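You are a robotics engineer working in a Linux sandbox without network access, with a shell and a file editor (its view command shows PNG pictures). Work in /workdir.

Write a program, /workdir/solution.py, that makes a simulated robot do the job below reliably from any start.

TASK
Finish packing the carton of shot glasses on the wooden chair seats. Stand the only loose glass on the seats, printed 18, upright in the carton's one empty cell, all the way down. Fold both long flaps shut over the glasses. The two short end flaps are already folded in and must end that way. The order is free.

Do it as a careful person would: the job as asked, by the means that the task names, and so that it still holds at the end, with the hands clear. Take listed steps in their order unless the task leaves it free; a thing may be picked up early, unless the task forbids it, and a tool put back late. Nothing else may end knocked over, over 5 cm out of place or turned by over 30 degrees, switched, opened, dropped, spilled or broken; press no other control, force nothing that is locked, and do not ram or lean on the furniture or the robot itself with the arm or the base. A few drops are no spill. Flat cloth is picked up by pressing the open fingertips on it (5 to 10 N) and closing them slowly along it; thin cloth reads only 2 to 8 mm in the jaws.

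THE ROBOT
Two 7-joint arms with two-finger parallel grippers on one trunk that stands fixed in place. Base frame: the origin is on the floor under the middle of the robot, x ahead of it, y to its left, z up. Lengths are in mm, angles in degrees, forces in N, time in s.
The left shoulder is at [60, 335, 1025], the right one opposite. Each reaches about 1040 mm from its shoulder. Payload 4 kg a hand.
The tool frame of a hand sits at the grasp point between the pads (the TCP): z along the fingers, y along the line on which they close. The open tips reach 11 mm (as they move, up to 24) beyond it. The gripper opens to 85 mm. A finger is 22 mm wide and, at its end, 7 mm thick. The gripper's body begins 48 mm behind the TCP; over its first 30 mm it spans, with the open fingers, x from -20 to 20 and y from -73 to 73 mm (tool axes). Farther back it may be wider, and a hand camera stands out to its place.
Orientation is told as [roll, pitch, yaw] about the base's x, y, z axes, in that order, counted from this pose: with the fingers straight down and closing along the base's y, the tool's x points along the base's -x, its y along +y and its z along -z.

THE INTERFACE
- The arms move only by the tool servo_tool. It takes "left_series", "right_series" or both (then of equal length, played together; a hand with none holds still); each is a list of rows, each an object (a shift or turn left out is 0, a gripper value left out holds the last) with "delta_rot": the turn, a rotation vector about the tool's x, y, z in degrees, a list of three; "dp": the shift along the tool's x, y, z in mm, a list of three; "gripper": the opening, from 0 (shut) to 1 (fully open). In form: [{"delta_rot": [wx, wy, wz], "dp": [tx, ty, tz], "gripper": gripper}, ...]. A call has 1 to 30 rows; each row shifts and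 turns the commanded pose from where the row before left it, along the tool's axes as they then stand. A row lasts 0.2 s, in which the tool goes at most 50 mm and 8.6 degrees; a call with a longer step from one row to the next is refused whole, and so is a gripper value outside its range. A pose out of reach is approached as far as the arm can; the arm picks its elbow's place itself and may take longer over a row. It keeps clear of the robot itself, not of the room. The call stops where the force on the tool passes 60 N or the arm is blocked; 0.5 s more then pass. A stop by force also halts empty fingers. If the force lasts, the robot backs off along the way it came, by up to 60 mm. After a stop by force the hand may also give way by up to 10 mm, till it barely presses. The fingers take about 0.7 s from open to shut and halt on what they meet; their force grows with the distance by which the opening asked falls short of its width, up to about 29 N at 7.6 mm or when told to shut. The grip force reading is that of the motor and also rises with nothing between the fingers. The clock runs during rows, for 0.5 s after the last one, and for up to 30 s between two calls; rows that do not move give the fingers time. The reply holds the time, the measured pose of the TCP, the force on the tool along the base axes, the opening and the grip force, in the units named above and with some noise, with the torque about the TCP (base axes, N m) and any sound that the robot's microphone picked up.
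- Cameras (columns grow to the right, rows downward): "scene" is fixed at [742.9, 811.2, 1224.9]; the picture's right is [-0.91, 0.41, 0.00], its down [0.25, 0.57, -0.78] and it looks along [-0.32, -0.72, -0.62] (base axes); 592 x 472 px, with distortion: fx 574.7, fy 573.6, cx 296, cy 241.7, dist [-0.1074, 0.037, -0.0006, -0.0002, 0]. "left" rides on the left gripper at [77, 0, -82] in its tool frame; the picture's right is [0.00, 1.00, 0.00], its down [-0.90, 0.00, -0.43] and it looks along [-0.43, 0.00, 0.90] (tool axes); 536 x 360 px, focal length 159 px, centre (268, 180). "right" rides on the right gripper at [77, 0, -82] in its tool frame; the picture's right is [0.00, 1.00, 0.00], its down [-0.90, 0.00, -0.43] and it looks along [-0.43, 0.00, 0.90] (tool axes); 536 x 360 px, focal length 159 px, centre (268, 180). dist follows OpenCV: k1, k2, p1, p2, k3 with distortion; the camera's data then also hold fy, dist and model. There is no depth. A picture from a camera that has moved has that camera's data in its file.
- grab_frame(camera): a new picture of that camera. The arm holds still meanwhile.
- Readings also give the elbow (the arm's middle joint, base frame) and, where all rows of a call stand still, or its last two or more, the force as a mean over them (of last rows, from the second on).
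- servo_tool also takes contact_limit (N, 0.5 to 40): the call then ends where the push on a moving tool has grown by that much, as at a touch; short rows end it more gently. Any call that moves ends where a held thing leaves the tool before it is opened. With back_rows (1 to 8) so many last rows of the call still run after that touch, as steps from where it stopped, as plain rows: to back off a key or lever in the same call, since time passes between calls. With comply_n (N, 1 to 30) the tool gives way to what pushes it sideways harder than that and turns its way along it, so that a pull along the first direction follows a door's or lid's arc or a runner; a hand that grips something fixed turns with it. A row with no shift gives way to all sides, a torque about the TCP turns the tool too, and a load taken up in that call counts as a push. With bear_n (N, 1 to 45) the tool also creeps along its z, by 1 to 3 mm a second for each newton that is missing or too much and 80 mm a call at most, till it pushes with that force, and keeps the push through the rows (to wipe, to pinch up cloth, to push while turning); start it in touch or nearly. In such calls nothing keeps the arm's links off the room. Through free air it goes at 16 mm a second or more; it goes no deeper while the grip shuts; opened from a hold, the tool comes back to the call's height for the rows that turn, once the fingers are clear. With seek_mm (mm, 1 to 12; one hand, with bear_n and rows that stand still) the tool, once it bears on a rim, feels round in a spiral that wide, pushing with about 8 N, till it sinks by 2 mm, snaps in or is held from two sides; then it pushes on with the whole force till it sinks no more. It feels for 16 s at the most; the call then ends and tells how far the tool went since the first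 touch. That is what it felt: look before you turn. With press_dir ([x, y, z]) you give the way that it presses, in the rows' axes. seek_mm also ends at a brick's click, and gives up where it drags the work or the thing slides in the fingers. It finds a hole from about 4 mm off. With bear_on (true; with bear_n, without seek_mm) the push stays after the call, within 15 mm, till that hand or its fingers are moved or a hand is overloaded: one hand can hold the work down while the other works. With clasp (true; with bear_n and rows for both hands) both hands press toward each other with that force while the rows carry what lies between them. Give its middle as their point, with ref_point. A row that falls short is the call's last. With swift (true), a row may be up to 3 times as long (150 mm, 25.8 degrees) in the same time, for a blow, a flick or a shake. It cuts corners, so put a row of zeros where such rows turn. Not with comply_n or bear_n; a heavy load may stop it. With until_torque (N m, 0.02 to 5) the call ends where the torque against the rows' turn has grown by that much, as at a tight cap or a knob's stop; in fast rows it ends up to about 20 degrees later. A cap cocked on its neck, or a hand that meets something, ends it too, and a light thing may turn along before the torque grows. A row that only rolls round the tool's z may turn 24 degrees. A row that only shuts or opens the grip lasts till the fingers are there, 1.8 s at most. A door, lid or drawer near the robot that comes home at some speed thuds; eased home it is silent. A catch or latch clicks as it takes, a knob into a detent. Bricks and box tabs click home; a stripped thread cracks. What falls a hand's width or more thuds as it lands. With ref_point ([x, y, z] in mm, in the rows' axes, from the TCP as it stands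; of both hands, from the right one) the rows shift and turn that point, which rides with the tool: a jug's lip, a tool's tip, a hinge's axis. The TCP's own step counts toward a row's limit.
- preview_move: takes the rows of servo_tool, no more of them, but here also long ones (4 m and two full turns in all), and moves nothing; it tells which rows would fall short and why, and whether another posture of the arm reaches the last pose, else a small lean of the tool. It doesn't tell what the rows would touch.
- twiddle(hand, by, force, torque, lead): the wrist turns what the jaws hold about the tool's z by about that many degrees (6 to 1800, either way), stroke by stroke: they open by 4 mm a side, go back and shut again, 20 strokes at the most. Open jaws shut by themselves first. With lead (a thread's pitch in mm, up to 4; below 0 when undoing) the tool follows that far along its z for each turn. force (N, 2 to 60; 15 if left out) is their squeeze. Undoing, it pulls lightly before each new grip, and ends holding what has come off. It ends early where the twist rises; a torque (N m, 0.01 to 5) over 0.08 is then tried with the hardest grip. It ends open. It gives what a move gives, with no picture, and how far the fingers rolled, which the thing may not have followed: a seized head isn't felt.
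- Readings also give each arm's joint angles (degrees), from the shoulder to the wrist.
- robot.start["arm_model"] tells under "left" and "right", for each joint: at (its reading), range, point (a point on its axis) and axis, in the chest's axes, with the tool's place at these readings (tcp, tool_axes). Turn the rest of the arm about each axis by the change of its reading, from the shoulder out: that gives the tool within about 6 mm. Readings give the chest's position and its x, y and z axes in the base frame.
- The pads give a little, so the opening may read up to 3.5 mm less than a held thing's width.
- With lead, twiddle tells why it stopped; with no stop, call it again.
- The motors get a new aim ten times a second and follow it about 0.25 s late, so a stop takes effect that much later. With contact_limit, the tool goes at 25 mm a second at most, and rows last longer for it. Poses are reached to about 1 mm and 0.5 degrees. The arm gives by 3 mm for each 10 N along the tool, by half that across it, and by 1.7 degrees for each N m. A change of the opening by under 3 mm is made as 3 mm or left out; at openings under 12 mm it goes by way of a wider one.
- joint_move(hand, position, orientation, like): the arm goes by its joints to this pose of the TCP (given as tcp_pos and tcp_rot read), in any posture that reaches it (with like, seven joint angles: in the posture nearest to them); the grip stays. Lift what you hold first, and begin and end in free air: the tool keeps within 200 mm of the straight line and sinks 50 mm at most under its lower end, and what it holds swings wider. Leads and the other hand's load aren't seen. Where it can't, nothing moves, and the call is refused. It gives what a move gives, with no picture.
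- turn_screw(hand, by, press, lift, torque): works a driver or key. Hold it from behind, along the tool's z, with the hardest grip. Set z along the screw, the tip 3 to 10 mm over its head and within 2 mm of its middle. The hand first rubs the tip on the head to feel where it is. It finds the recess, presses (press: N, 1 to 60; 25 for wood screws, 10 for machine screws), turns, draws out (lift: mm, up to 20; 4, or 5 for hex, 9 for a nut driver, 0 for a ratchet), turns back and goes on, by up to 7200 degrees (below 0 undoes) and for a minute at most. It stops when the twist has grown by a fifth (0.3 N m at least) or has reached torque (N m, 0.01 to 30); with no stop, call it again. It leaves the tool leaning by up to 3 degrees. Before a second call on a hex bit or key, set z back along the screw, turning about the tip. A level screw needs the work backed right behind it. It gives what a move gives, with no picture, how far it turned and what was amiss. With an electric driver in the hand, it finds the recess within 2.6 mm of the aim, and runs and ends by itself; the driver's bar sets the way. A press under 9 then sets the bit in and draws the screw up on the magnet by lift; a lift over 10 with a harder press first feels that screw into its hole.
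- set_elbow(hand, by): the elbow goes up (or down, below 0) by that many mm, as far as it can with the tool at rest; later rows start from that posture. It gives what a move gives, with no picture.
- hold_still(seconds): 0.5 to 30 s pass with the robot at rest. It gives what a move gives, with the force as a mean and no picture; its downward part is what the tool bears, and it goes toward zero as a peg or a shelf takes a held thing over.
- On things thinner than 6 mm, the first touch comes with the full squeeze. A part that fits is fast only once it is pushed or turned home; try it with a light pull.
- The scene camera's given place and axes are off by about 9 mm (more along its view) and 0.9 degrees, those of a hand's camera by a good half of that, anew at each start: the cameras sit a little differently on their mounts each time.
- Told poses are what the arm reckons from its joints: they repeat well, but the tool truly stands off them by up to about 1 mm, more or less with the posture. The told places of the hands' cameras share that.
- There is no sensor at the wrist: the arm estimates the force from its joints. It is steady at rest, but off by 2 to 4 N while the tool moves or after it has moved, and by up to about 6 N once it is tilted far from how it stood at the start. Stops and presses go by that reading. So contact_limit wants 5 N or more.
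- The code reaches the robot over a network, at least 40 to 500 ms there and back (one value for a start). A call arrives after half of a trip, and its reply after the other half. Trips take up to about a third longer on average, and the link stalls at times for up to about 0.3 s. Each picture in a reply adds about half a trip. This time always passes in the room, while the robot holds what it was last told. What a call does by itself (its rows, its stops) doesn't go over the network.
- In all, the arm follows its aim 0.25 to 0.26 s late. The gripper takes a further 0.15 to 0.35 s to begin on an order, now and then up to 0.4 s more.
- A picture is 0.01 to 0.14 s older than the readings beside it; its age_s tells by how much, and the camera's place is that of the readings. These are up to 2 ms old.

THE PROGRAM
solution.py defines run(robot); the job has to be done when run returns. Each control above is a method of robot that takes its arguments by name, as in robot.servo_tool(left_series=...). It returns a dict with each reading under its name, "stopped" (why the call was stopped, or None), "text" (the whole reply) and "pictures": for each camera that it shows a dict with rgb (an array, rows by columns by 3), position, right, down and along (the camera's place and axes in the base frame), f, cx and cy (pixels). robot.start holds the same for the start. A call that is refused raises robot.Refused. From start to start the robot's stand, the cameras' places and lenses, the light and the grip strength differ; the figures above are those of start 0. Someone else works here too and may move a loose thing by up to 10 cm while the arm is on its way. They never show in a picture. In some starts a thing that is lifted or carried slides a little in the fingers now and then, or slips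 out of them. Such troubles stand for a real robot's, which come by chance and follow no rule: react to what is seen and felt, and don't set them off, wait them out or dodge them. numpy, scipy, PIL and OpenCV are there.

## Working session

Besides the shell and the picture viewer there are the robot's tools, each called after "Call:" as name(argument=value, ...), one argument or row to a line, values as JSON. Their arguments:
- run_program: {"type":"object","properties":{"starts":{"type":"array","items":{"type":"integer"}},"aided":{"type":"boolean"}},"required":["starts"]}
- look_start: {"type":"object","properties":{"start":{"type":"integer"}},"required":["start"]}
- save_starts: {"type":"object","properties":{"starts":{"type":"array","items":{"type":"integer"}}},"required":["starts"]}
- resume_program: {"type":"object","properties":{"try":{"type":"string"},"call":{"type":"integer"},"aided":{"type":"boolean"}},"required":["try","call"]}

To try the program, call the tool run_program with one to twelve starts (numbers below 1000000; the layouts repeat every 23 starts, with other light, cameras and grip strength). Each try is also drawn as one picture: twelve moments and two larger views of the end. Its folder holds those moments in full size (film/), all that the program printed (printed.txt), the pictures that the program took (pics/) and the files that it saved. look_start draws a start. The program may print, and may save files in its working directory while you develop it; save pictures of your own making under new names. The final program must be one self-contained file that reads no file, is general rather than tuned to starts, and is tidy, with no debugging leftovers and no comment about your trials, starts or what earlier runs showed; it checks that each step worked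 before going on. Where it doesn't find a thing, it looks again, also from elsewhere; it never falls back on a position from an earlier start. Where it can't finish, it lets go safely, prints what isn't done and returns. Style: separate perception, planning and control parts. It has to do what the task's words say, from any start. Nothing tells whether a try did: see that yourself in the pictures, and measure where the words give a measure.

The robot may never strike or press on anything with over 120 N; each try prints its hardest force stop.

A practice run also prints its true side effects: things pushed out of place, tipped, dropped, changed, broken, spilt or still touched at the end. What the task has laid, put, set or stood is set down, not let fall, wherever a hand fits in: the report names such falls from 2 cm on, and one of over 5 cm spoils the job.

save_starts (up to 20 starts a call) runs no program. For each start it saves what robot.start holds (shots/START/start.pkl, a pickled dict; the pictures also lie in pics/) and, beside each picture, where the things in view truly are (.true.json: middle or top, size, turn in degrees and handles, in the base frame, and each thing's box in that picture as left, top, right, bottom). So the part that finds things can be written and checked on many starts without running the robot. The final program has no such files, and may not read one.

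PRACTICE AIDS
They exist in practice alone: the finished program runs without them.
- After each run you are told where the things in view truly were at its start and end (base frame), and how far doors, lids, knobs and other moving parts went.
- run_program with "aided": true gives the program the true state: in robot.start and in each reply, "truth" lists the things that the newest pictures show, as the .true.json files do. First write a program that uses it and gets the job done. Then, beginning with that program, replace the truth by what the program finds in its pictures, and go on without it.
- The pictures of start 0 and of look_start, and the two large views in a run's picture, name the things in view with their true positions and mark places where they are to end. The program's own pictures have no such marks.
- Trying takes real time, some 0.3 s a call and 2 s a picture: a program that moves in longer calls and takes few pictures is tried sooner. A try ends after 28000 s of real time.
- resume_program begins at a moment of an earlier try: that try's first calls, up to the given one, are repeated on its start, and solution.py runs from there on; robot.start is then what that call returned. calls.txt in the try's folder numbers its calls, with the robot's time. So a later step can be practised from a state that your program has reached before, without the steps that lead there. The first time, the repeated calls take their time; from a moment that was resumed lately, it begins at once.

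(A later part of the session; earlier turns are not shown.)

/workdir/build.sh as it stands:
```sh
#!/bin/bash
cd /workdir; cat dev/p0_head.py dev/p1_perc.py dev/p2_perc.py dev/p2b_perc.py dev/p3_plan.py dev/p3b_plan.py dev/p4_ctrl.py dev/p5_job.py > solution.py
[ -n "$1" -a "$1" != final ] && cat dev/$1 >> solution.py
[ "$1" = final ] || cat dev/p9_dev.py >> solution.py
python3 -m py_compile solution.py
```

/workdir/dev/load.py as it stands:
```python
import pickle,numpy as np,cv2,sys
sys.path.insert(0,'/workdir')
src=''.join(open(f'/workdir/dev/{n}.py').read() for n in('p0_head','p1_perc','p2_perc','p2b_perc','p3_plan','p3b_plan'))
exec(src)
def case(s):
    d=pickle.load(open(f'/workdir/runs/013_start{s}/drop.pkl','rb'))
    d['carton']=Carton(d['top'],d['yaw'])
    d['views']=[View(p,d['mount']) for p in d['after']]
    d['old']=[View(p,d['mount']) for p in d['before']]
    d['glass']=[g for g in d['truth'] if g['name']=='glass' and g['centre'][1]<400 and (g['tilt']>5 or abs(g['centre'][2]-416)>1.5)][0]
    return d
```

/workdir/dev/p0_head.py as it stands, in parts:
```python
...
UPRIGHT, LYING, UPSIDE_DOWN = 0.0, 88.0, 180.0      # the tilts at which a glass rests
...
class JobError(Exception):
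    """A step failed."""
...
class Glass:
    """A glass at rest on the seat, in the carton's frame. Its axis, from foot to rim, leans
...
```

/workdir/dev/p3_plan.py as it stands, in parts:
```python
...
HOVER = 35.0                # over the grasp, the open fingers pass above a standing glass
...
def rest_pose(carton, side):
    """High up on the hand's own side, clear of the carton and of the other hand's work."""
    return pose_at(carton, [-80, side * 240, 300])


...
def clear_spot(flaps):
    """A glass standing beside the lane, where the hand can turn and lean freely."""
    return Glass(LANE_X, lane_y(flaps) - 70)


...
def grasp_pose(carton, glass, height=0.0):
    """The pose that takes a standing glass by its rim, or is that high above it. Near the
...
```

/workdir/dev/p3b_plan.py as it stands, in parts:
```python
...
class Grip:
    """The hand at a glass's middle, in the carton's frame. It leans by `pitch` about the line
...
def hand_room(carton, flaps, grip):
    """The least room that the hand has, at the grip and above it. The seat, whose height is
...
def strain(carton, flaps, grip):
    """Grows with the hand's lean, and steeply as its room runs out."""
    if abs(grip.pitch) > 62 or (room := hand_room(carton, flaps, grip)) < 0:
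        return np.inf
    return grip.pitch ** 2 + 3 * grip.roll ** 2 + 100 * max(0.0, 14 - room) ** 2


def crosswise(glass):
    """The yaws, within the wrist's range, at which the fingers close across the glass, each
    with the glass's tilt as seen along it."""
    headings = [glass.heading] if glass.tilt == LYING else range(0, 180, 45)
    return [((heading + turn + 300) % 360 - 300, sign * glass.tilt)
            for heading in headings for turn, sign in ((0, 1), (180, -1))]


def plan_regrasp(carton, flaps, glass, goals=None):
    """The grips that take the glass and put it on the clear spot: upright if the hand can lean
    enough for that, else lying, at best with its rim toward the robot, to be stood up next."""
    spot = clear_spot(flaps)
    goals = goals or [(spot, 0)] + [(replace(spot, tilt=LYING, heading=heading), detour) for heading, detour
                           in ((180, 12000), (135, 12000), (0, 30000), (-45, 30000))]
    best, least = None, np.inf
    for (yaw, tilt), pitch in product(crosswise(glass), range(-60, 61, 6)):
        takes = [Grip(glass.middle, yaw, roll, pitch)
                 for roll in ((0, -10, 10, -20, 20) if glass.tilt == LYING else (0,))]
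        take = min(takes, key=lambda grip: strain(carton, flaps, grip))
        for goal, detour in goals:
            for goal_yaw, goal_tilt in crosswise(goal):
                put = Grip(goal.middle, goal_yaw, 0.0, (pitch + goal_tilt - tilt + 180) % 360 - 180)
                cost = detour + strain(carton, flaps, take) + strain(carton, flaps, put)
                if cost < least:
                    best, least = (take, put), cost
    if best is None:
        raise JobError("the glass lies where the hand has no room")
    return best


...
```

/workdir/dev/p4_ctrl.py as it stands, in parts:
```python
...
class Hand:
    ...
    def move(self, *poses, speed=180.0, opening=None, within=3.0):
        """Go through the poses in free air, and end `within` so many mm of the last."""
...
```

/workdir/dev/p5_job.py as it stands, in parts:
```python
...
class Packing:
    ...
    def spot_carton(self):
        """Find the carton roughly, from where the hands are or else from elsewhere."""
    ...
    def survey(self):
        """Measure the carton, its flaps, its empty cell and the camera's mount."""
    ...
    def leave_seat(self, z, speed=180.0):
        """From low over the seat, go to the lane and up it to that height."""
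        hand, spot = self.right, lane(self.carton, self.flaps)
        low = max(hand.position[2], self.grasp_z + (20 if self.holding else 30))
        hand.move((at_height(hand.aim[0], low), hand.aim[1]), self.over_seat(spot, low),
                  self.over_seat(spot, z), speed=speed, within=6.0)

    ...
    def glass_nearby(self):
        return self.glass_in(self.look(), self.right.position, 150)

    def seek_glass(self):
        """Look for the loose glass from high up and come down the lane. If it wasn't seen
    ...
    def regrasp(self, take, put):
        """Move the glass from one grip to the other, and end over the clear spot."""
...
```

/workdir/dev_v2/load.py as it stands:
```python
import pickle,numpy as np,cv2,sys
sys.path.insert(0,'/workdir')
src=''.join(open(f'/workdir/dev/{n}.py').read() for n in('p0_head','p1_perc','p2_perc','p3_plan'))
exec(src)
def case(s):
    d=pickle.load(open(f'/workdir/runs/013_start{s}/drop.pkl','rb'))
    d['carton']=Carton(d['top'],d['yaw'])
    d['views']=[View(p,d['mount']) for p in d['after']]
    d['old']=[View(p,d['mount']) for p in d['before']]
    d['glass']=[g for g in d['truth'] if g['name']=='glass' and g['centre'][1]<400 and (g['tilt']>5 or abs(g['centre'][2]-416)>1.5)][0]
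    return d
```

```bash
cd /workdir && for f in dev/p8_*.py dev/p9_dev.py dev/t_plan.py dev/t_fit2.py dev/t_fit.py dev/lying.py dev/lampgap.py rep.py; do echo "=== $f"; cat $f; done; ls; ls runs 2>/dev/null | tail -30
```

```text
=== dev/p8_drop.py


# DEV ONLY: let the glass go on the way, then take pictures
import os
def run(robot):
    try: k=int(open('/workdir/dev/counter').read())
    except Exception: k=None
    rng=np.random.default_rng(int(abs(robot.start['pictures']['right']['rgb'].astype(int).sum())))
    job=Packing(robot); job.spot_carton(); job.survey(); h=job.right
    before=[job.look_from(p).picture for p in glass_lookouts(job.carton)]
    while not job.grasp(job.seek_glass()): pass
    high=carry_height(job.carton,job.flaps)
    y=rng.uniform(-240,-35); print('drop at',round(y))
    try:
        job.leave_seat(high,speed=100.)
        steps=list(h._rows([job.over_cell(high)],130.))
        if y<-212: h.set_opening(62)
        else:
            i=int(np.argmin([abs(job.carton.to_local(g[0])[1]-y) for _,g in steps]))
            steps[i][0]['gripper']=0.75
            rows,goals=zip(*steps[:i+3]); h._send(list(rows),goals[-1])
    except Stopped as e: print('REAL SLIP',e)
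    r=robot.hold_still(seconds=2)
    h.move_to_height(high,opening=85)
    after=[job.look_from(p).picture for p in glass_lookouts(job.carton)+survey_poses(job.carton)[:3]]
    truth=robot.hold_still(seconds=0.5)['truth']
    pickle.dump(dict(before=before,after=after,truth=truth,top=job.carton.top,yaw=job.carton.yaw,mount=job.mount,
                     flaps={s:(f.width,f.angle) for s,f in job.flaps.items()}),open('drop.pkl','wb'))
    for g in truth:
        if g['name']=='glass' and g['centre'][1]<400 and (g['tilt']>2 or abs(g['centre'][2]-416)>1):
            print('glass',np.round(job.carton.to_local(g['centre'])),g['centre'][2],'tilt',g['tilt'],'yaw',g['yaw'])
=== dev/p8_lay.py


# DEV ONLY: lay the glass down in several places, take pictures, stand it up again
def run(robot):
    rng=np.random.default_rng(int(abs(robot.start['pictures']['right']['rgb'].astype(int).sum())))
    job=Packing(robot); job.spot_carton(); job.survey(); h=job.right; c=job.carton
    rim=job.seek_glass(); h.move(close_lookouts(c,job.flaps)[-1])
    def true():
        h.picture(); T=robot.hold_still(seconds=0.5)['truth']
        g=[g for g in T if g['name']=='glass' and c.to_local(g['centre'])[1]<-100]
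        return (c.to_local(g[0]['centre']),g[0]['tilt']) if g else (None,None)
    g=Glass(*c.to_local(rim)[:2]); cases=[]
    try:
        for k in range(5):
            for _ in range(40):
                goal=Glass(rng.uniform(-75,20),rng.uniform(-300,-135),UPSIDE_DOWN if k==3 else LYING,rng.uniform(-180,180))
                if k==4: goal=replace(clear_spot(c,job.flaps),tilt=LYING,heading=180)
                try:
                    take,put=plan_regrasp(c,job.flaps,g,[(goal,0)])
                    plan_regrasp(c,job.flaps,goal)
                    if min(hand_room(c,job.flaps,take),hand_room(c,job.flaps,put))>3: break
                except JobError: pass
            else: continue
            job.regrasp(take,put)
            p,t=true(); print('goal',round(goal.x),round(goal.y),goal.tilt,round(goal.heading),'true',np.round(p),t)
            close=[job.look_from(q).picture for q in close_lookouts(c,job.flaps)]
            job.leave_seat(c.top[2]+150)
            far=[job.look_from(q).picture for q in glass_lookouts(c)]
            spot=lane(c,job.flaps); h.move(job.over_seat(spot,c.top[2]+150),*close_lookouts(c,job.flaps)[::3])
            cases.append(dict(close=close,far=far,true=p,tilt=t,heading=goal.heading,top=c.top,yaw=c.yaw,mount=job.mount))
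            g=Glass(p[0],p[1],UPRIGHT if t<30 else LYING if t<130 else UPSIDE_DOWN,goal.heading)
        job.regrasp(*plan_regrasp(c,job.flaps,g)); print('end',true())
    except JobError as e: print('ERR',e)
    pickle.dump(cases,open('lay.pkl','wb'))
=== dev/p8_resume.py


# DEV ONLY: start in the middle of an earlier try
_plain=run
def run(robot):
    start=dict(robot.hold_still(seconds=0.5))
    start['pictures']={n:robot.grab_frame(camera=n)['pictures'][n] for n in('right','left')}
    class R:
        Refused=robot.Refused
        def __getattr__(s,n): return start if n=='start' else getattr(robot,n)
    _plain(R())
=== dev/p8_scen.py


# DEV ONLY: scenario, the robot first carries the glass to another spot
_plain=run
def run(robot):
    job=Packing(robot); job.spot_carton(); job.survey()
    key=(int(round(job.carton.top[0]/50)),int(round((job.carton.top[1]-20)/50)))
    target={(11,1):[48,-345,0],(10,2):[15,-395,0],(11,2):[-35,-418,0]}[key]
    goal=job.carton.to_base(target)
    rim=job.seek_glass(); h=job.right
    axes=grasp_pose(job.carton,goal)[1]
    def P(p,z): return at_height(p,job.carton.seat_z+GLASS_HEIGHT+z)-RIM_UNDER_TCP*axes[:,2],axes
    h.move(grasp_pose(job.carton,rim,HOVER))
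    rim=find_loose_glass(job.look(),job.carton,h.position,150)
    h.move(P(rim,35)); h.move(P(rim,0),speed=40); h.set_opening(HOLD)
    h.move(P(rim,15),P(goal,15),P(goal,0.5),speed=50); h.set_opening(85); h.move(P(goal,35))
    job.leave_seat(700)
    h.move(rest_pose(job.carton,-1))
    start=dict(h.reading); start['pictures']=robot.start['pictures']
    class R:
        Refused=robot.Refused
        def __getattr__(s,n): return start if n=='start' else getattr(robot,n)
    _plain(R())
=== dev/p9_dev.py


# DEV ONLY
import pickle, sys, functools
_run=run
def run(robot):
    log=[];f=open('trace.txt','w')
    class Spy:
        Refused=robot.Refused; start=robot.start
        def __getattr__(s,n):
            def call(**kw):
                r=getattr(robot,n)(**kw)
                fr=sys._getframe(1);names=[]
                while fr and len(names)<6: names.append(fr.f_code.co_name);fr=fr.f_back
                tag='<'.join(x for x in names if x not in('_send','follow','picture','<listcomp>','do','run','look'))
                log.append((n,tag,r)); h='left' if 'left_series' in kw else 'right'
                if n=='grab_frame': print(len(log),'pic',tag,file=f)
                else: print(len(log),tag,r['time_s'],h[0],r[h+'_tcp_pos'],r[h+'_tcp_rot'],'F',r[h+'_force'],'o',r[h+'_opening'],r[h+'_gripper_force'],(r['stopped'] or '')[:80],[k for k in r if 'sound' in k or 'short' in k or 'heard' in k],file=f)
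                f.flush(); return r
            return call
    def watch(fn):
        @functools.wraps(fn)
        def w(*a,**k):
            r=fn(*a,**k)
            with np.printoptions(precision=1,suppress=True): print('   =',fn.__name__,r,file=f)
            return r
        return w
    G=globals()
    for n in('search_carton','fit_carton','find_loose_glass','find_empty_cell','find_fallen_glass','fit_glass','plan_regrasp','find_flaps'): G[n]=watch(G[n])
    for n in('held_offset','is_seated','fold','track_carton'): setattr(Packing,n,watch(getattr(Packing,n)))
    mf=Packing.measure_flaps
    def m(self): mf(self); print('   = flaps',self.flaps,file=f)
    Packing.measure_flaps=m
    try: _run(Spy())
    finally: pickle.dump(log,open('log.pkl','wb'))
=== dev/t_plan.py
exec(open('/workdir/dev/load.py').read())
import time
c=Carton(np.array([490,120,451.]),0.); fl={-1:Flap(-1,100,112),1:Flap(1,66.5,112)}
def show(g):
    try:
        a,b=plan_regrasp(c,fl,g)
        print(g.x,g.y,g.tilt,g.heading,'take',a.yaw,a.roll,a.pitch,'room',round(hand_room(c,fl,a),1),'| put',b.yaw,b.pitch,'UP' if b.middle[2]>-40 else 'lie','room',round(hand_room(c,fl,b),1))
    except JobError as e: print(g,e)
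for h in range(-180,180,45): show(Glass(-45,-280,LYING,h))
for h in range(-180,180,45): show(Glass(-45,-152,LYING,h))
for h in (0,45,90,-45,-90): show(Glass(-45,-130,LYING,h))
for h in (0,90,-90,180): show(Glass(60,-330,LYING,h))
show(Glass(-45,-212,UPSIDE_DOWN));show(Glass(-45,-150,UPSIDE_DOWN));show(Glass(-42,-160));show(Glass(-42,-125));show(Glass(40,-125))
=== dev/t_fit2.py
exec(open('/workdir/dev/t_fit.py').read().split("def refine")[0])
for n,vs,c,t in allcases():
    t0=time.time()
    fits=[fit_glass(vs,c,Glass(x,y,tl,h)) for x,y in pale_spots(vs,c) for tl,h in ((LYING,0.),(LYING,180.),(UPSIDE_DOWN,0.))]
    def ok(g): return np.hypot(g.x-t.x,g.y-t.y)<7 and g.tilt==t.tilt and (g.tilt!=LYING or abs((g.heading-t.heading+180)%360-180)<15)
    g,s=max(fits,key=lambda f:f[1])
    print(n,len(vs),t.tilt,'OK ' if ok(g) else 'BAD',f'{s:.2f} d {np.hypot(g.x-t.x,g.y-t.y):.1f} tilt {g.tilt} h {(g.heading-t.heading+180)%360-180:.0f}  rival {max(s for g,s in fits if not ok(g)):.2f} elsewhere {max([0]+[s for g,s in fits if np.hypot(g.x-t.x,g.y-t.y)>50]):.2f}',round(time.time()-t0,1))
=== dev/t_fit.py
exec(open('/workdir/dev/lying.py').read())
import time
np.set_printoptions(precision=2,suppress=True)
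def allcases():
    S=[(d['name'],d['fv']+d['cv'],d['carton'],Glass(*d['true'][:2],UPRIGHT if d['tilt']<30 else LYING if d['tilt']<130 else UPSIDE_DOWN,d['heading'])) for d in lay_cases()]
    for run,p,h in(('015_start1',(442,-156,406),-92),('014_start1',(433,-32,406),98),('010_start2',(507,-45,406),-100)):
        vs,c=last_views(run); S.append((run,vs,c,Glass(*c.to_local(p)[:2],LYING,h)))
    for s in (9,8,1,6):
        d=case(s); S.append((str(s),d['views'][:4],d['carton'],Glass(*d['carton'].to_local(d['glass']['centre'])[:2],UPSIDE_DOWN if s==9 else UPRIGHT)))
    return S
def refine(vs,c,gs):
    g,s,_=best_glass(vs,c,gs,16,2.0,(0.7,0.15,0.15))
    for reach,turn,blur in((4,5,1.3),(1.6,2,1.0)):
        g,s,p=best_glass(vs,c,[replace(g,heading=g.heading+k*turn) for k in (range(-2,3) if g.tilt==LYING else [0])],reach,blur)
    return g,s,p
if __name__=='__main__':
  for n,vs,c,t in allcases():
    t0=time.time(); sp=pale_spots(vs,c)
    print(n,'spots',*[f'{np.hypot(p[0]-t.x,p[1]-t.y):.0f}:{p[2]:.2f}' for p in sp],'tilt',t.tilt,'false',np.round(max(refine(vs,c,[Glass(*p[:2],LYING,h) for h in range(0,360,15)])[1] for p in sp if np.hypot(p[0]-t.x,p[1]-t.y)>55),2))
    x,y,_=min(sp,key=lambda p:np.hypot(p[0]-t.x,p[1]-t.y))
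    for gs in([Glass(x,y)],[Glass(x,y,UPSIDE_DOWN)],[Glass(x,y,LYING,t.heading+h) for h in range(-83,90,15)],[Glass(x,y,LYING,t.heading+180+h) for h in range(-83,90,15)]):
        g,s,p=refine(vs,c,gs); print(f' {g.tilt:3.0f} d{np.hypot(g.x-t.x,g.y-t.y):3.0f} h{g.heading-t.heading:4.0f} s {s:.2f}',(p*100).astype(int),end=' |')
    print(round(time.time()-t0,1))
=== dev/lying.py
exec(open('/workdir/dev/load.py').read())
import re
def last_views(run,n=4):
    log=pickle.load(open(f'/workdir/runs/{run}/log.pkl','rb'))
    pics=[r['pictures']['right'] for k,tag,r in log if k=='grab_frame' and 'seek_glass' in tag][-n:]
    m=re.findall(r'fit_carton \(Carton\(top=array\((.*?)\), yaw=(.*?)\), array\((.*?)\)',open(f'/workdir/runs/{run}/trace.txt').read())[0]
    return [View(p,np.array(eval(m[2]))) for p in pics],Carton(np.array(eval(m[0])),float(m[1]))
def crop(v,p,h=45,s=4):
    u,w=v.project(np.array(p,float)); M=np.float32([[s,0,(h-u)*s],[0,s,(h-w)*s]])
    return cv2.warpAffine(v.picture['rgb'],M,(2*h*s,2*h*s),flags=cv2.INTER_CUBIC)
import glob
def lay_cases():
    out=[]
    for f in sorted(glob.glob('/workdir/runs/*/lay.pkl')):
        for i,d in enumerate(pickle.load(open(f,'rb'))):
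            if d['true'] is None: continue
            d['name']=f.split('/')[-2]+'_%d'%i; d['carton']=Carton(d['top'],d['yaw'])
            d['cv']=[View(p,d['mount']) for p in d['close']]; d['fv']=[View(p,d['mount']) for p in d['far']]
            out.append(d)
    return out
=== dev/lampgap.py
exec(open('/workdir/dev/load.py').read())
import re
def gaps(run,lim=60):
    log=pickle.load(open(f'/workdir/runs/{run}/log.pkl','rb'))
    top=np.array(eval(re.findall(r'fit_carton \(Carton\(top=array\((.*?)\)',open(f'/workdir/runs/{run}/trace.txt').read())[0]))
    n=np.array([.716,-.271,.639]);n/=np.linalg.norm(n);a=np.cross(n,UP);a/=np.linalg.norm(a);b=np.cross(n,a)
    t=np.linspace(0,6.283,60)[:,None]; ring=top+[112,-455,362]+125*(np.cos(t)*a+np.sin(t)*b)
    out=[]
    for i,(k,tag,r) in enumerate(log):
        if 'right_elbow' not in r: continue
        T=np.array(r['right_tcp_pos']);A=tool_axes(*r['right_tcp_rot']);W=T-310*A[:,2];E=np.array(r['right_elbow'])
        s=np.linspace(0,1,30)[:,None];P=np.vstack([W+s*(E-W),T+s*(W-T)])
        out.append((round(np.linalg.norm(P[:,None]-ring,axis=-1).min()),i+1,tag[:20],np.round(T-top).tolist(),r['right_tcp_rot'],np.round(E).tolist()))
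    return out
if __name__=='__main__':
    for run in sys.argv[1:]:
        print(run)
        for o in sorted(gaps(run))[:6]: print('  ',*o)
=== rep.py
import sys,glob,re
for d in sorted(glob.glob(f'runs/{sys.argv[1]}_start*'),key=lambda s:int(s.split('start')[1])):
    t=open(d+'/trace.txt').read().split('\n')
    g=lambda k:[re.sub(r'\s+',' ',x.split(k)[1].strip()) for x in t if '= '+k in x]
    cal=re.search(r'top=array\(\[(.*?)\]\), yaw=(\S{5}).*float64\((.{4})',g('fit_carton')[0])
    fl=[re.findall(r'angle=([\d.]+)',x) for x in g('flaps')]
    ins=[re.search(r', ([\d.]+)\] \[',x).group(1) for x in t if 'feel_down<insert' in x]
    seat=[re.search(r', ([\d.]+)\] \[',x).group(1) for x in t if 'feel_down<is_seated' in x]
    print(d.split('/')[1],cal.groups(),'looks',len(g('find_loose_glass')),'none',g('find_loose_glass').count('None'),'held',g('held_offset'),'ins',ins,seat,fl[-1:], 'folds',len(g('fold')),'SLIP' if any('left the tool' in x for x in t) else '')
__pycache__
build.sh
dev
dev_v1
dev_v2
mont.py
pics
rep.py
runs
shots
show.py
solution.py
start0
summ.py
v
011_start37
011_start38
011_start39
011_start40
011_start41
011_start42
011_start43
011_start44
012_start0
012_start1
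012_start2
013_start0
013_start1
013_start10
013_start11
013_start12
013_start3
013_start4
013_start5
013_start6
013_start7
013_start8
013_start9
014_start1
015_start1
016_start0
017_start1
017_start4
017_start5
017_start7
```

```bash
cd /workdir && ./build.sh p8_resume.py && echo ok; tail -4 runs/015_start1/calls.txt; echo; tail -5 runs/014_start1/calls.txt; echo; sed -n 60,66p runs/010_start2/calls.txt; echo; tail -20 runs/013_start9/calls.txt | head -8; tail -3 runs/013_start8/calls.txt; tail -3 runs/017_start1/calls.txt;  cat runs/015_start1/trace.txt | tail -30 | cut -c1-170
```

```text
ok
82 113.0 s servo_tool
83 113.1 s grab_frame
84 115.8 s servo_tool
85 116.9 s servo_tool

90 121.2 s grab_frame
91 123.8 s servo_tool
92 123.9 s grab_frame
93 126.6 s servo_tool
94 127.7 s servo_tool

60 84.5 s servo_tool
61 87.2 s servo_tool
62 88.8 s servo_tool
63 90.6 s servo_tool
64 92.7 s hold_still
65 94.0 s servo_tool
66 94.1 s grab_frame

29 40.4 s servo_tool
30 44.4 s servo_tool
31 46.0 s servo_tool
32 48.6 s hold_still
33 50.0 s servo_tool
34 51.4 s servo_tool
35 51.4 s grab_frame
36 53.3 s servo_tool
46 64.0 s servo_tool
47 64.2 s grab_frame
48 65.4 s hold_still
179 261.7 s servo_tool
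180 263.5 s servo_tool
181 264.7 s servo_tool
   = find_empty_cell (-27.5, 0.0)
   = find_flaps {-1: Flap(side=-1, width=100.0, angle=111.0), 1: Flap(side=1, width=66.5, angle=109.5)}
17 move<look_from<seek_glass<pack_glass 89.0 r [461.7, -84.5, 602.5] [0.3, 0.1, -44.6] F [-0.3, -1.2, 0.4] o 85.1 0.0  []
18 pic look_from<seek_glass<pack_glass
   = find_loose_glass [445.2 -95.5 443.9]
19 move<seek_glass<pack_glass 92.2 r [446.1, -92.7, 490.6] [0.2, 0.1, 0.0] F [-1.0, 0.3, 0.0] o 85.1 0.0  []
20 move<grasp<pack_glass 93.0 r [444.9, -95.5, 490.7] [0.2, 0.0, 0.0] F [-0.4, -0.2, -0.3] o 85.1 0.0  []
21 pic grasp<pack_glass
   = find_loose_glass [446.4 -95.8 443.1]
22 feel_down<grasp<pack_glass 95.7 r [446.4, -95.3, 455.8] [-0.1, -0.2, 0.3] F [0.8, -0.7, -0.6] o 85.1 0.1  []
23 pic grasp<pack_glass
   = find_loose_glass [445.9 -96.2 443.4]
24 set_opening<grasp<pack_glass 97.5 r [445.8, -96.1, 455.9] [-0.1, -0.2, 0.2] F [0.2, -0.2, -0.3] o 50.4 23.7  []
25 move<leave_seat<carry<pack_glass 100.1 r [446.0, -92.4, 609.0] [-0.1, -0.2, 0.2] F [0.2, -0.4, -0.9] o 25.6 0.1 stopped in row 11 (right hand): the held thing left the
26 move<move_to_height<after_slip<pack_glass 101.8 r [446.3, -92.4, 608.9] [-0.1, -0.2, 0.2] F [0.3, -0.3, -0.9] o 85.1 0.0  []
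27 after_slip<pack_glass 103.9 r [446.3, -92.4, 608.9] [-0.1, -0.2, 0.2] F [0.3, -0.3, -0.9] o 85.1 0.2  []
28 move<look_from<seek_glass<pack_glass 105.9 r [461.1, -84.5, 601.6] [-0.2, -0.1, -44.9] F [-0.3, -0.9, -0.8] o 85.1 0.1  []
29 pic look_from<seek_glass<pack_glass
   = find_loose_glass None
30 move<look_from<seek_glass<pack_glass 108.4 r [401.6, -170.6, 602.1] [0.2, -0.2, 0.5] F [0.0, 0.3, -1.1] o 85.1 0.1  []
31 pic look_from<seek_glass<pack_glass
   = find_loose_glass None
32 move<look_from<seek_glass<pack_glass 110.6 r [521.1, -50.4, 601.5] [-0.1, 0.2, 0.3] F [-1.3, -0.5, -0.2] o 85.1 0.0  []
33 pic look_from<seek_glass<pack_glass
   = find_loose_glass None
34 move<look_from<seek_glass<pack_glass 113.0 r [470.8, 80.2, 671.8] [-0.1, 0.0, 0.2] F [0.4, -0.8, -0.4] o 85.1 0.0  []
35 pic look_from<seek_glass<pack_glass
   = find_loose_glass None
36 move<withdraw 115.8 r [411.1, -121.6, 751.7] [0.1, -0.1, 0.2] F [0.4, 0.4, -0.6] o 85.1 0.1  []
37 move<withdraw 116.9 l [410.1, 360.0, 751.4] [0.1, 0.0, 0.0] F [-0.8, 1.9, 1.0] o 85.1 0.0  []
```

Call:
resume_program(
  try="015_start1",
  call=85,
)

```text
start 1: the program ran to its end; ended at 218 s after 58 calls; force stops 0; side effects: glass was dropped, not set down; picture: runs/018_start1/film.png
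truly, at the start (base frame, mm): glass middle [440.0, -200.0, 413.0], turned 180.0 degrees; carton B second row middle cell top [463.0, 120.0, 385.0], turned 180.0 degrees; carton b wide flap middle [490.0, 18.0, 499.0], turned to 112.0 degrees (shut 0.0, open 170.0); carton b narrow flap middle [490.0, 216.0, 483.0], turned to 112.0 degrees (shut 0.0, open 170.0); ring light head middle [602.0, -335.0, 813.0], turned to 0.0 degrees (shut -55.0, open 8.0); right wooden chair middle [610.0, -239.0, 495.0], turned 178.0 degrees; ring light middle [628.0, -309.0, 556.0], turned 180.0 degrees; carton b near dust flap middle [399.0, 120.0, 450.0], turned to -0.0 degrees (shut 0.0, open 125.0); glass middle [463.0, 175.0, 416.0], turned 37.0 degrees; glass middle [408.0, 175.0, 416.0], turned 120.0 degrees; glass middle [518.0, 175.0, 416.0], turned -109.0 degrees; carton b far dust flap middle [581.0, 120.0, 450.0], turned to -0.0 degrees (shut 0.0, open 125.0); glass middle [573.0, 175.0, 416.0], turned 33.0 degrees; divider middle [490.0, 120.0, 413.0], turned 180.0 degrees; ring light power button middle [584.0, -322.0, 406.0], slid to -0.0 (shut 0.0, open 2.0); glass middle [408.0, 120.0, 416.0], turned -144.0 degrees
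truly, at the end (base frame, mm): carton b wide flap middle [490.0, 86.0, 452.0], turned to -0.0 degrees (shut 0.0, open 170.0); carton b narrow flap middle [490.0, 170.0, 452.0], turned to -0.0 degrees (shut 0.0, open 170.0); ring light head middle [602.0, -335.0, 813.0], turned to 0.1 degrees (shut -55.0, open 8.0); carton b near dust flap middle [399.0, 120.0, 450.0], turned to -0.0 degrees (shut 0.0, open 125.0); glass middle [408.0, 65.0, 416.0], turned -18.0 degrees; glass middle [408.0, 175.0, 416.0], turned 120.0 degrees; glass middle [463.0, 65.0, 416.0], turned -173.0 degrees; glass middle [463.0, 175.0, 416.0], turned 37.0 degrees; glass middle [518.0, 65.0, 416.0], turned -115.0 degrees; glass middle [518.0, 175.0, 416.0], turned -109.0 degrees; right wooden chair middle [610.0, -239.0, 495.0], turned 178.0 degrees; smallest bag pack middle [683.0, 325.0, 438.0]; glass middle [408.0, 120.0, 416.0], turned -144.0 degrees; glass middle [573.0, 65.0, 416.0], turned -33.0 degrees; short bag pack middle [670.0, 320.0, 422.0], turned -94.0 degrees; glass middle [573.0, 175.0, 416.0], turned 33.0 degrees
truly, parts that move: carton b wide flap turns from 0 (shut) to 170 (open) degrees: 112 at the start, -0 to 112 on the way, -0 at the end; carton b narrow flap turns from 0 (shut) to 170 (open) degrees: 112 at the start, -0 to 112 on the way, -0 at the end; ring light head turns from -55 (shut) to 8 (open) degrees: 0 at the start, 0 to 0.1 on the way, 0.1 at the end; carton b near dust flap turns from 0 (shut) to 125 (open) degrees: -0 at the start, -0 to -0 on the way, -0 at the end; carton b far dust flap turns from 0 (shut) to 125 (open) degrees: -0 at the start, -0 to -0 on the way, -0 at the end; ring light power button slides from 0 (shut) to 2 (open) mm: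 -0 at the start, -0 to -0 on the way, -0 at the end
Done: the glass stands in its cell and both long flaps are shut.
```

```bash
cd /workdir && cut -c1-190 runs/018_start1/trace.txt; cat runs/018_start1/printed.txt; python3 dev/lampgap.py 018_start1
```

```text
1 <module><_run_code<_run_module_as_main 119.8 r [412.1, -119.8, 782.2] [0.0, 0.3, 0.0] F [-0.4, -0.3, -0.1] o 85.1 0.0  []
2 pic <module><_run_code<_run_module_as_main
3 pic <module><_run_code<_run_module_as_main
   = search_carton (Carton(top=array([487.6, 116.6, 453.2]), yaw=np.int64(0)), 0.7507069706916809)
   = search_carton (Carton(top=array([494.2, 129.5, 452.1]), yaw=np.int64(0)), 0.7879272699356079)
4 move<survey 123.6 l [414.9, 369.9, 751.2] [0.0, 0.0, 0.0] F [-0.9, 3.6, 2.1] o 85.1 0.1  []
5 move<look_from<survey 126.9 r [535.1, 128.1, 612.5] [-0.2, -0.1, 0.0] F [-0.7, 0.2, 0.0] o 85.1 0.2  []
6 pic look_from<survey
   = search_carton (Carton(top=array([483.8, 118.2, 458. ]), yaw=np.int64(0)), 0.6980365514755249)
7 move<look_from<survey 130.7 r [494.2, 92.6, 593.5] [0.1, -0.1, -45.0] F [0.8, -0.2, 1.2] o 85.1 0.2  []
8 pic look_from<survey
9 move<look_from<survey 133.1 r [474.1, 52.9, 603.3] [0.0, 0.1, -100.1] F [1.0, 0.3, -0.9] o 85.1 0.0  []
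10 pic look_from<survey
11 move<look_from<survey 136.2 r [474.0, 107.9, 601.8] [0.1, 20.1, -45.2] F [-0.9, -0.1, -1.1] o 85.1 0.0  []
12 pic look_from<survey
13 move<look_from<survey 138.6 r [464.4, 107.2, 612.8] [22.0, 0.2, -44.9] F [-0.2, -0.9, 0.6] o 85.1 0.0  []
14 pic look_from<survey
15 move<look_from<survey 141.1 r [503.5, 68.3, 628.5] [-0.3, -18.0, -45.0] F [-0.3, -0.4, 0.5] o 85.1 0.0  []
16 pic look_from<survey
   = fit_carton (Carton(top=array([490.8, 119.8, 450.2]), yaw=0.015081325622976203), array([ 1.1,  0.6, 10.9, -0.1,  0.2, -0.5]), np.float64(0.8217054263565892))
   = find_empty_cell (-27.5, 0.0)
   = find_flaps {-1: Flap(side=-1, width=100.0, angle=111.0), 1: Flap(side=1, width=66.5, angle=109.5)}
17 move<look_from<seek_glass<pack_glass 144.9 r [461.5, -84.8, 600.7] [0.0, 0.0, -44.8] F [0.7, -1.2, -0.5] o 85.1 0.0  []
18 pic look_from<seek_glass<pack_glass
   = find_loose_glass [445.9 -92.  442.1]
19 move<seek_glass<pack_glass 148.1 r [446.3, -92.3, 489.1] [-0.1, 0.0, 0.0] F [-0.4, 0.6, 0.4] o 85.1 0.0  []
20 move<grasp<pack_glass 148.9 r [446.0, -92.5, 489.3] [0.0, -0.1, 0.0] F [-0.1, 0.3, -0.6] o 85.1 0.1  []
21 pic glass_nearby<grasp<pack_glass
   = find_loose_glass [447.  -91.7 442.1]
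22 feel_down<grasp<pack_glass 151.6 r [446.6, -91.2, 453.9] [-0.1, 0.0, 0.0] F [1.0, -0.2, 0.3] o 85.1 0.0  []
23 pic glass_nearby<grasp<pack_glass
   = find_loose_glass [447.  -91.7 442.2]
24 set_opening<grasp<pack_glass 153.5 r [446.7, -91.1, 454.4] [-0.1, 0.0, 0.0] F [1.2, -0.1, 0.9] o 50.4 23.7  []
25 move<leave_seat<carry<bring_to_cell 156.5 r [445.2, -93.0, 638.4] [0.0, 0.0, -0.1] F [-0.9, 0.9, -0.2] o 50.4 23.3  []
26 move<carry<bring_to_cell<pack_glass 158.9 r [462.4, 119.9, 637.2] [0.1, 0.1, -44.7] F [-0.5, -1.7, -0.6] o 50.4 23.4  []
27 pic carry<bring_to_cell<pack_glass
   = fit_carton (Carton(top=array([492.2, 119.8, 450.2]), yaw=-0.1450101613528982), array([ 1.1,  0.6, 10.9, -0.1,  0.2, -0.5]), np.float64(0.627906976744186))
   = track_carton True
28 move<carry<bring_to_cell<pack_glass 161.2 r [463.3, 119.8, 535.3] [0.3, 0.0, -44.7] F [0.1, -0.4, 0.1] o 50.4 23.7  []
29 pic held_offset<w<insert<bring_to_cell
   = held_offset [  0.8   0.4 -10.4]
30 move<insert<bring_to_cell<pack_glass 162.6 r [462.7, 119.4, 530.2] [-0.2, 0.0, -45.0] F [0.4, -1.0, -0.7] o 50.4 23.1  []
31 feel_down<insert<bring_to_cell<pack_glass 167.2 r [463.0, 120.4, 461.9] [-0.1, 0.0, -45.0] F [-1.1, -0.3, 0.3] o 50.4 23.9 stopped in row 19 (right hand): the force on the tool changed by
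32 set_opening<insert<bring_to_cell<pack_glass 168.4 r [462.2, 119.4, 461.9] [-0.1, 0.0, -45.0] F [-0.8, 0.4, 0.5] o 56.4 0.2  []
33 move<move_to_height<is_seated<w 169.9 r [462.7, 119.9, 493.4] [0.0, 0.0, -45.1] F [0.5, -0.3, -0.8] o 56.4 0.0  []
34 move<is_seated<w<pack_glass 171.2 r [463.5, 119.4, 492.7] [0.0, 0.0, -45.0] F [-0.1, 0.0, -0.3] o 44.5 0.1  []
35 set_opening<is_seated<w<pack_glass 172.0 r [463.5, 119.3, 492.6] [-0.1, 0.0, -45.0] F [0.0, -0.2, -0.5] o 44.5 0.0  []
36 feel_down<is_seated<w<pack_glass 175.3 r [462.7, 118.8, 468.9] [-0.1, 0.0, -45.0] F [0.4, -0.9, 1.5] o 44.5 0.4 stopped in row 13 (right hand): the force on the tool changed by as much as
37 move<move_to_height<is_seated<w 177.1 r [463.2, 119.1, 575.4] [0.0, 0.0, -45.1] F [1.2, -0.3, -0.8] o 44.5 0.0  []
   = is_seated True
38 move<look_from<measure_flaps<m 178.1 r [500.4, 95.7, 585.9] [0.0, 0.1, -45.0] F [-0.2, 0.2, -0.3] o 44.5 0.1  []
39 pic look_from<measure_flaps<m<shut_flaps
40 move<look_from<measure_flaps<m 180.4 r [531.0, 120.1, 609.2] [0.1, -0.1, -0.1] F [-1.1, -0.8, -1.6] o 44.5 0.1  []
41 pic look_from<measure_flaps<m<shut_flaps
   = fit_carton (Carton(top=array([490. , 120. , 450.2]), yaw=0.10504613805329409), array([ 1.1,  0.6, 10.9, -0.1,  0.2, -0.5]), np.float64(0.9069767441860465))
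   = track_carton True
   = flaps {-1: Flap(side=-1, width=100.0, angle=112.5), 1: Flap(side=1, width=66.5, angle=109.5)}
42 move<fold<w<shut_flaps 182.4 r [490.7, -36.4, 594.4] [0.3, -0.2, 0.0] F [0.5, -0.5, -1.4] o 0.0 18.4  []
43 move<fold<w<shut_flaps 188.0 r [491.1, 116.6, 485.0] [0.0, 0.1, 0.0] F [0.4, 0.0, -0.6] o 0.0 18.2  []
44 feel_down<fold<w<shut_flaps 190.1 r [491.3, 116.9, 477.4] [0.0, 0.0, 0.0] F [-0.7, -0.7, 0.5] o 0.0 14.4 stopped in row 7 (right hand): the force on the tool changed by as much as was a [
45 move<move_to_height<fold<w 191.7 r [490.8, 116.5, 593.5] [0.0, 0.1, 0.0] F [-1.6, -1.1, -2.2] o 0.0 19.1  []
   = fold True
46 move<shut_flaps 194.1 r [411.1, -119.8, 752.2] [0.2, -0.1, 0.0] F [-1.0, -1.0, -1.9] o 0.0 18.7  []
47 move<fold<w<shut_flaps 196.3 l [491.0, 260.8, 560.3] [0.1, -0.1, 0.2] F [-0.9, 1.3, 0.8] o 0.0 18.6  []
48 move<fold<w<shut_flaps 200.1 l [490.5, 155.9, 482.2] [0.1, -0.1, 0.1] F [0.5, 1.3, 0.4] o 0.0 19.2  []
49 feel_down<fold<w<shut_flaps 201.9 l [490.4, 156.0, 477.4] [0.0, -0.1, 0.1] F [-0.2, 1.0, 2.0] o 0.0 14.5 stopped in row 6 (left hand): the force on the tool changed by as much as was as [
50 move<move_to_height<fold<w 203.3 l [490.5, 156.0, 560.8] [0.0, -0.2, 0.2] F [-1.7, 1.4, 0.9] o 0.0 19.2  []
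   = fold True
51 move<shut_flaps 205.7 l [411.7, 360.8, 750.7] [0.0, 0.0, 0.0] F [-1.5, -0.6, 0.3] o 85.1 0.2  []
52 move<move_to_height<shut_flaps 207.1 r [410.9, -119.1, 752.9] [0.0, 0.0, 0.0] F [-1.5, -0.3, -1.1] o 85.1 0.2  []
53 move<look_from<measure_flaps<m 210.0 r [501.1, 95.0, 586.4] [0.1, 0.3, -44.8] F [-0.4, -1.1, -1.2] o 85.1 0.1  []
54 pic look_from<measure_flaps<m<shut_flaps
55 move<look_from<measure_flaps<m 212.2 r [530.8, 119.8, 609.9] [-0.2, -0.2, 0.1] F [-0.2, -0.2, 1.0] o 85.1 0.0  []
56 pic look_from<measure_flaps<m<shut_flaps
   = track_carton False
   = flaps {-1: Flap(side=-1, width=100.0, angle=4.5), 1: Flap(side=1, width=66.5, angle=12.0)}
57 move<withdraw 216.5 r [410.4, -119.2, 750.4] [-0.1, 0.3, 0.0] F [-0.7, 0.3, -0.4] o 85.1 0.1  []
58 move<withdraw 217.5 l [411.8, 360.5, 749.9] [0.0, 0.2, 0.0] F [0.3, 0.4, -0.1] o 85.1 0.2  []
Done: the glass stands in its cell and both long flaps are shut.
018_start1
   185 22 feel_down<grasp<pack [-44.0, -211.0, 4.0] [-0.1, 0.0, 0.0] [431.0, -138.0, 1074.0]
   185 24 set_opening<grasp<pa [-44.0, -211.0, 4.0] [-0.1, 0.0, 0.0] [431.0, -138.0, 1074.0]
   186 19 move<seek_glass<pack [-44.0, -212.0, 39.0] [-0.1, 0.0, 0.0] [428.0, -144.0, 1108.0]
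   186 20 move<grasp<pack_glas [-45.0, -212.0, 39.0] [0.0, -0.1, 0.0] [428.0, -144.0, 1108.0]
   190 17 move<look_from<seek_ [-29.0, -205.0, 151.0] [0.0, 0.0, -44.8] [397.0, -159.0, 1209.0]
   194 25 move<leave_seat<carr [-46.0, -213.0, 188.0] [0.0, 0.0, -0.1] [396.0, -197.0, 1241.0]
```

View /workdir/runs/018_start1/film.png

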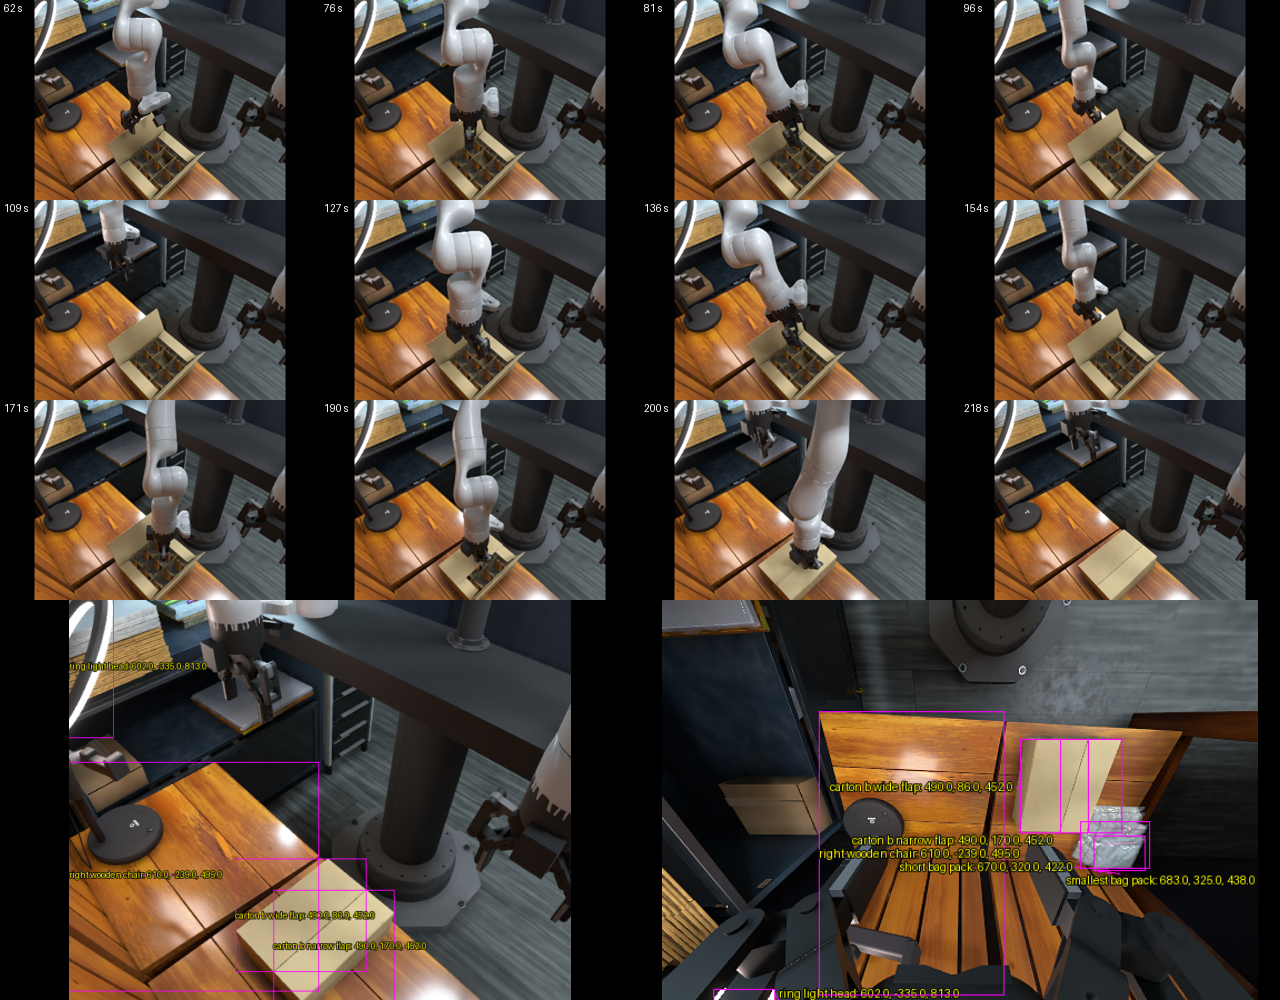

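```bash
cd /workdir && python3 - <<'E'
s=open('dev/p3b_plan.py').read()
s=s.replace('''def plan_regrasp(carton, flaps, glass, goals=None):''','''def plan_regrasp(carton, flaps, glass):''')
s=s.replace('''    goals = goals or [(spot, 0)] + [(replace(spot, tilt=LYING, heading=heading), detour) for heading, detour
                           in ((180, 12000), (135, 12000), (0, 30000), (-45, 30000))]
''','''    goals = [(spot, 0)] + [(replace(spot, tilt=LYING, heading=heading), detour)
                           for heading, detour in ((180, 12000), (135, 12000), (0, 30000), (-45, 30000))]
''')
open('dev/p3b_plan.py','w').write(s)
E
cat > dev/p8_fall.py <<'E'


# DEV ONLY: the robot first lays the glass somewhere, then the normal program runs
_plain=run
def _plan_to(carton,flaps,glass,goal):
    best,least=None,np.inf
    for (yaw,tilt),pitch in product(crosswise(glass),range(-60,61,6)):
        take=Grip(glass.middle,yaw,0,pitch)
        for gy,gt in crosswise(goal):
            put=Grip(goal.middle,gy,0.,(pitch+gt-tilt+180)%360-180)
            cost=strain(carton,flaps,take)+strain(carton,flaps,put)
            if cost<least: best,least=(take,put),cost
    if best is None: raise JobError('x')
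    return best
def run(robot):
    rng=np.random.default_rng(int(abs(robot.start['pictures']['right']['rgb'].astype(int).sum())))
    job=Packing(robot); job.spot_carton(); job.survey(); h=job.right; c=job.carton
    g=job.seek_glass(); h.move(grasp_pose(c,g,HOVER)); g=job.glass_nearby()
    h.move(grasp_pose(c,g,20)); h.move(grasp_pose(c,g,HOVER)); g=job.glass_nearby()
    def pick(tilt):
        for _ in range(80):
            goal=Glass(rng.uniform(-75,20),rng.uniform(-300,-130),tilt,rng.uniform(-180,180))
            try:
                take,put=_plan_to(c,job.flaps,g,goal)
                if min(hand_room(c,job.flaps,take),hand_room(c,job.flaps,put))>3: return goal,take,put
            except JobError: pass
    if rng.random()<UPSIDE_SHARE:
        goal=replace(clear_spot(job.flaps),tilt=LYING,heading=0.)
        job.regrasp(*_plan_to(c,job.flaps,g,goal)); g=goal
        goal,take,put=pick(UPSIDE_DOWN)
    else: goal,take,put=pick(LYING)
    job.regrasp(take,put); print('laid',goal)
    job.leave_seat(700); h.move(rest_pose(c,-1),opening=85)
    start=dict(h.reading); start['pictures']=robot.start['pictures']
    class R:
        Refused=robot.Refused
        def __getattr__(s,n): return start if n=='start' else getattr(robot,n)
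    _plain(R())
UPSIDE_SHARE=0.35
E
./build.sh p8_fall.py && echo ok
```

```text
ok
```

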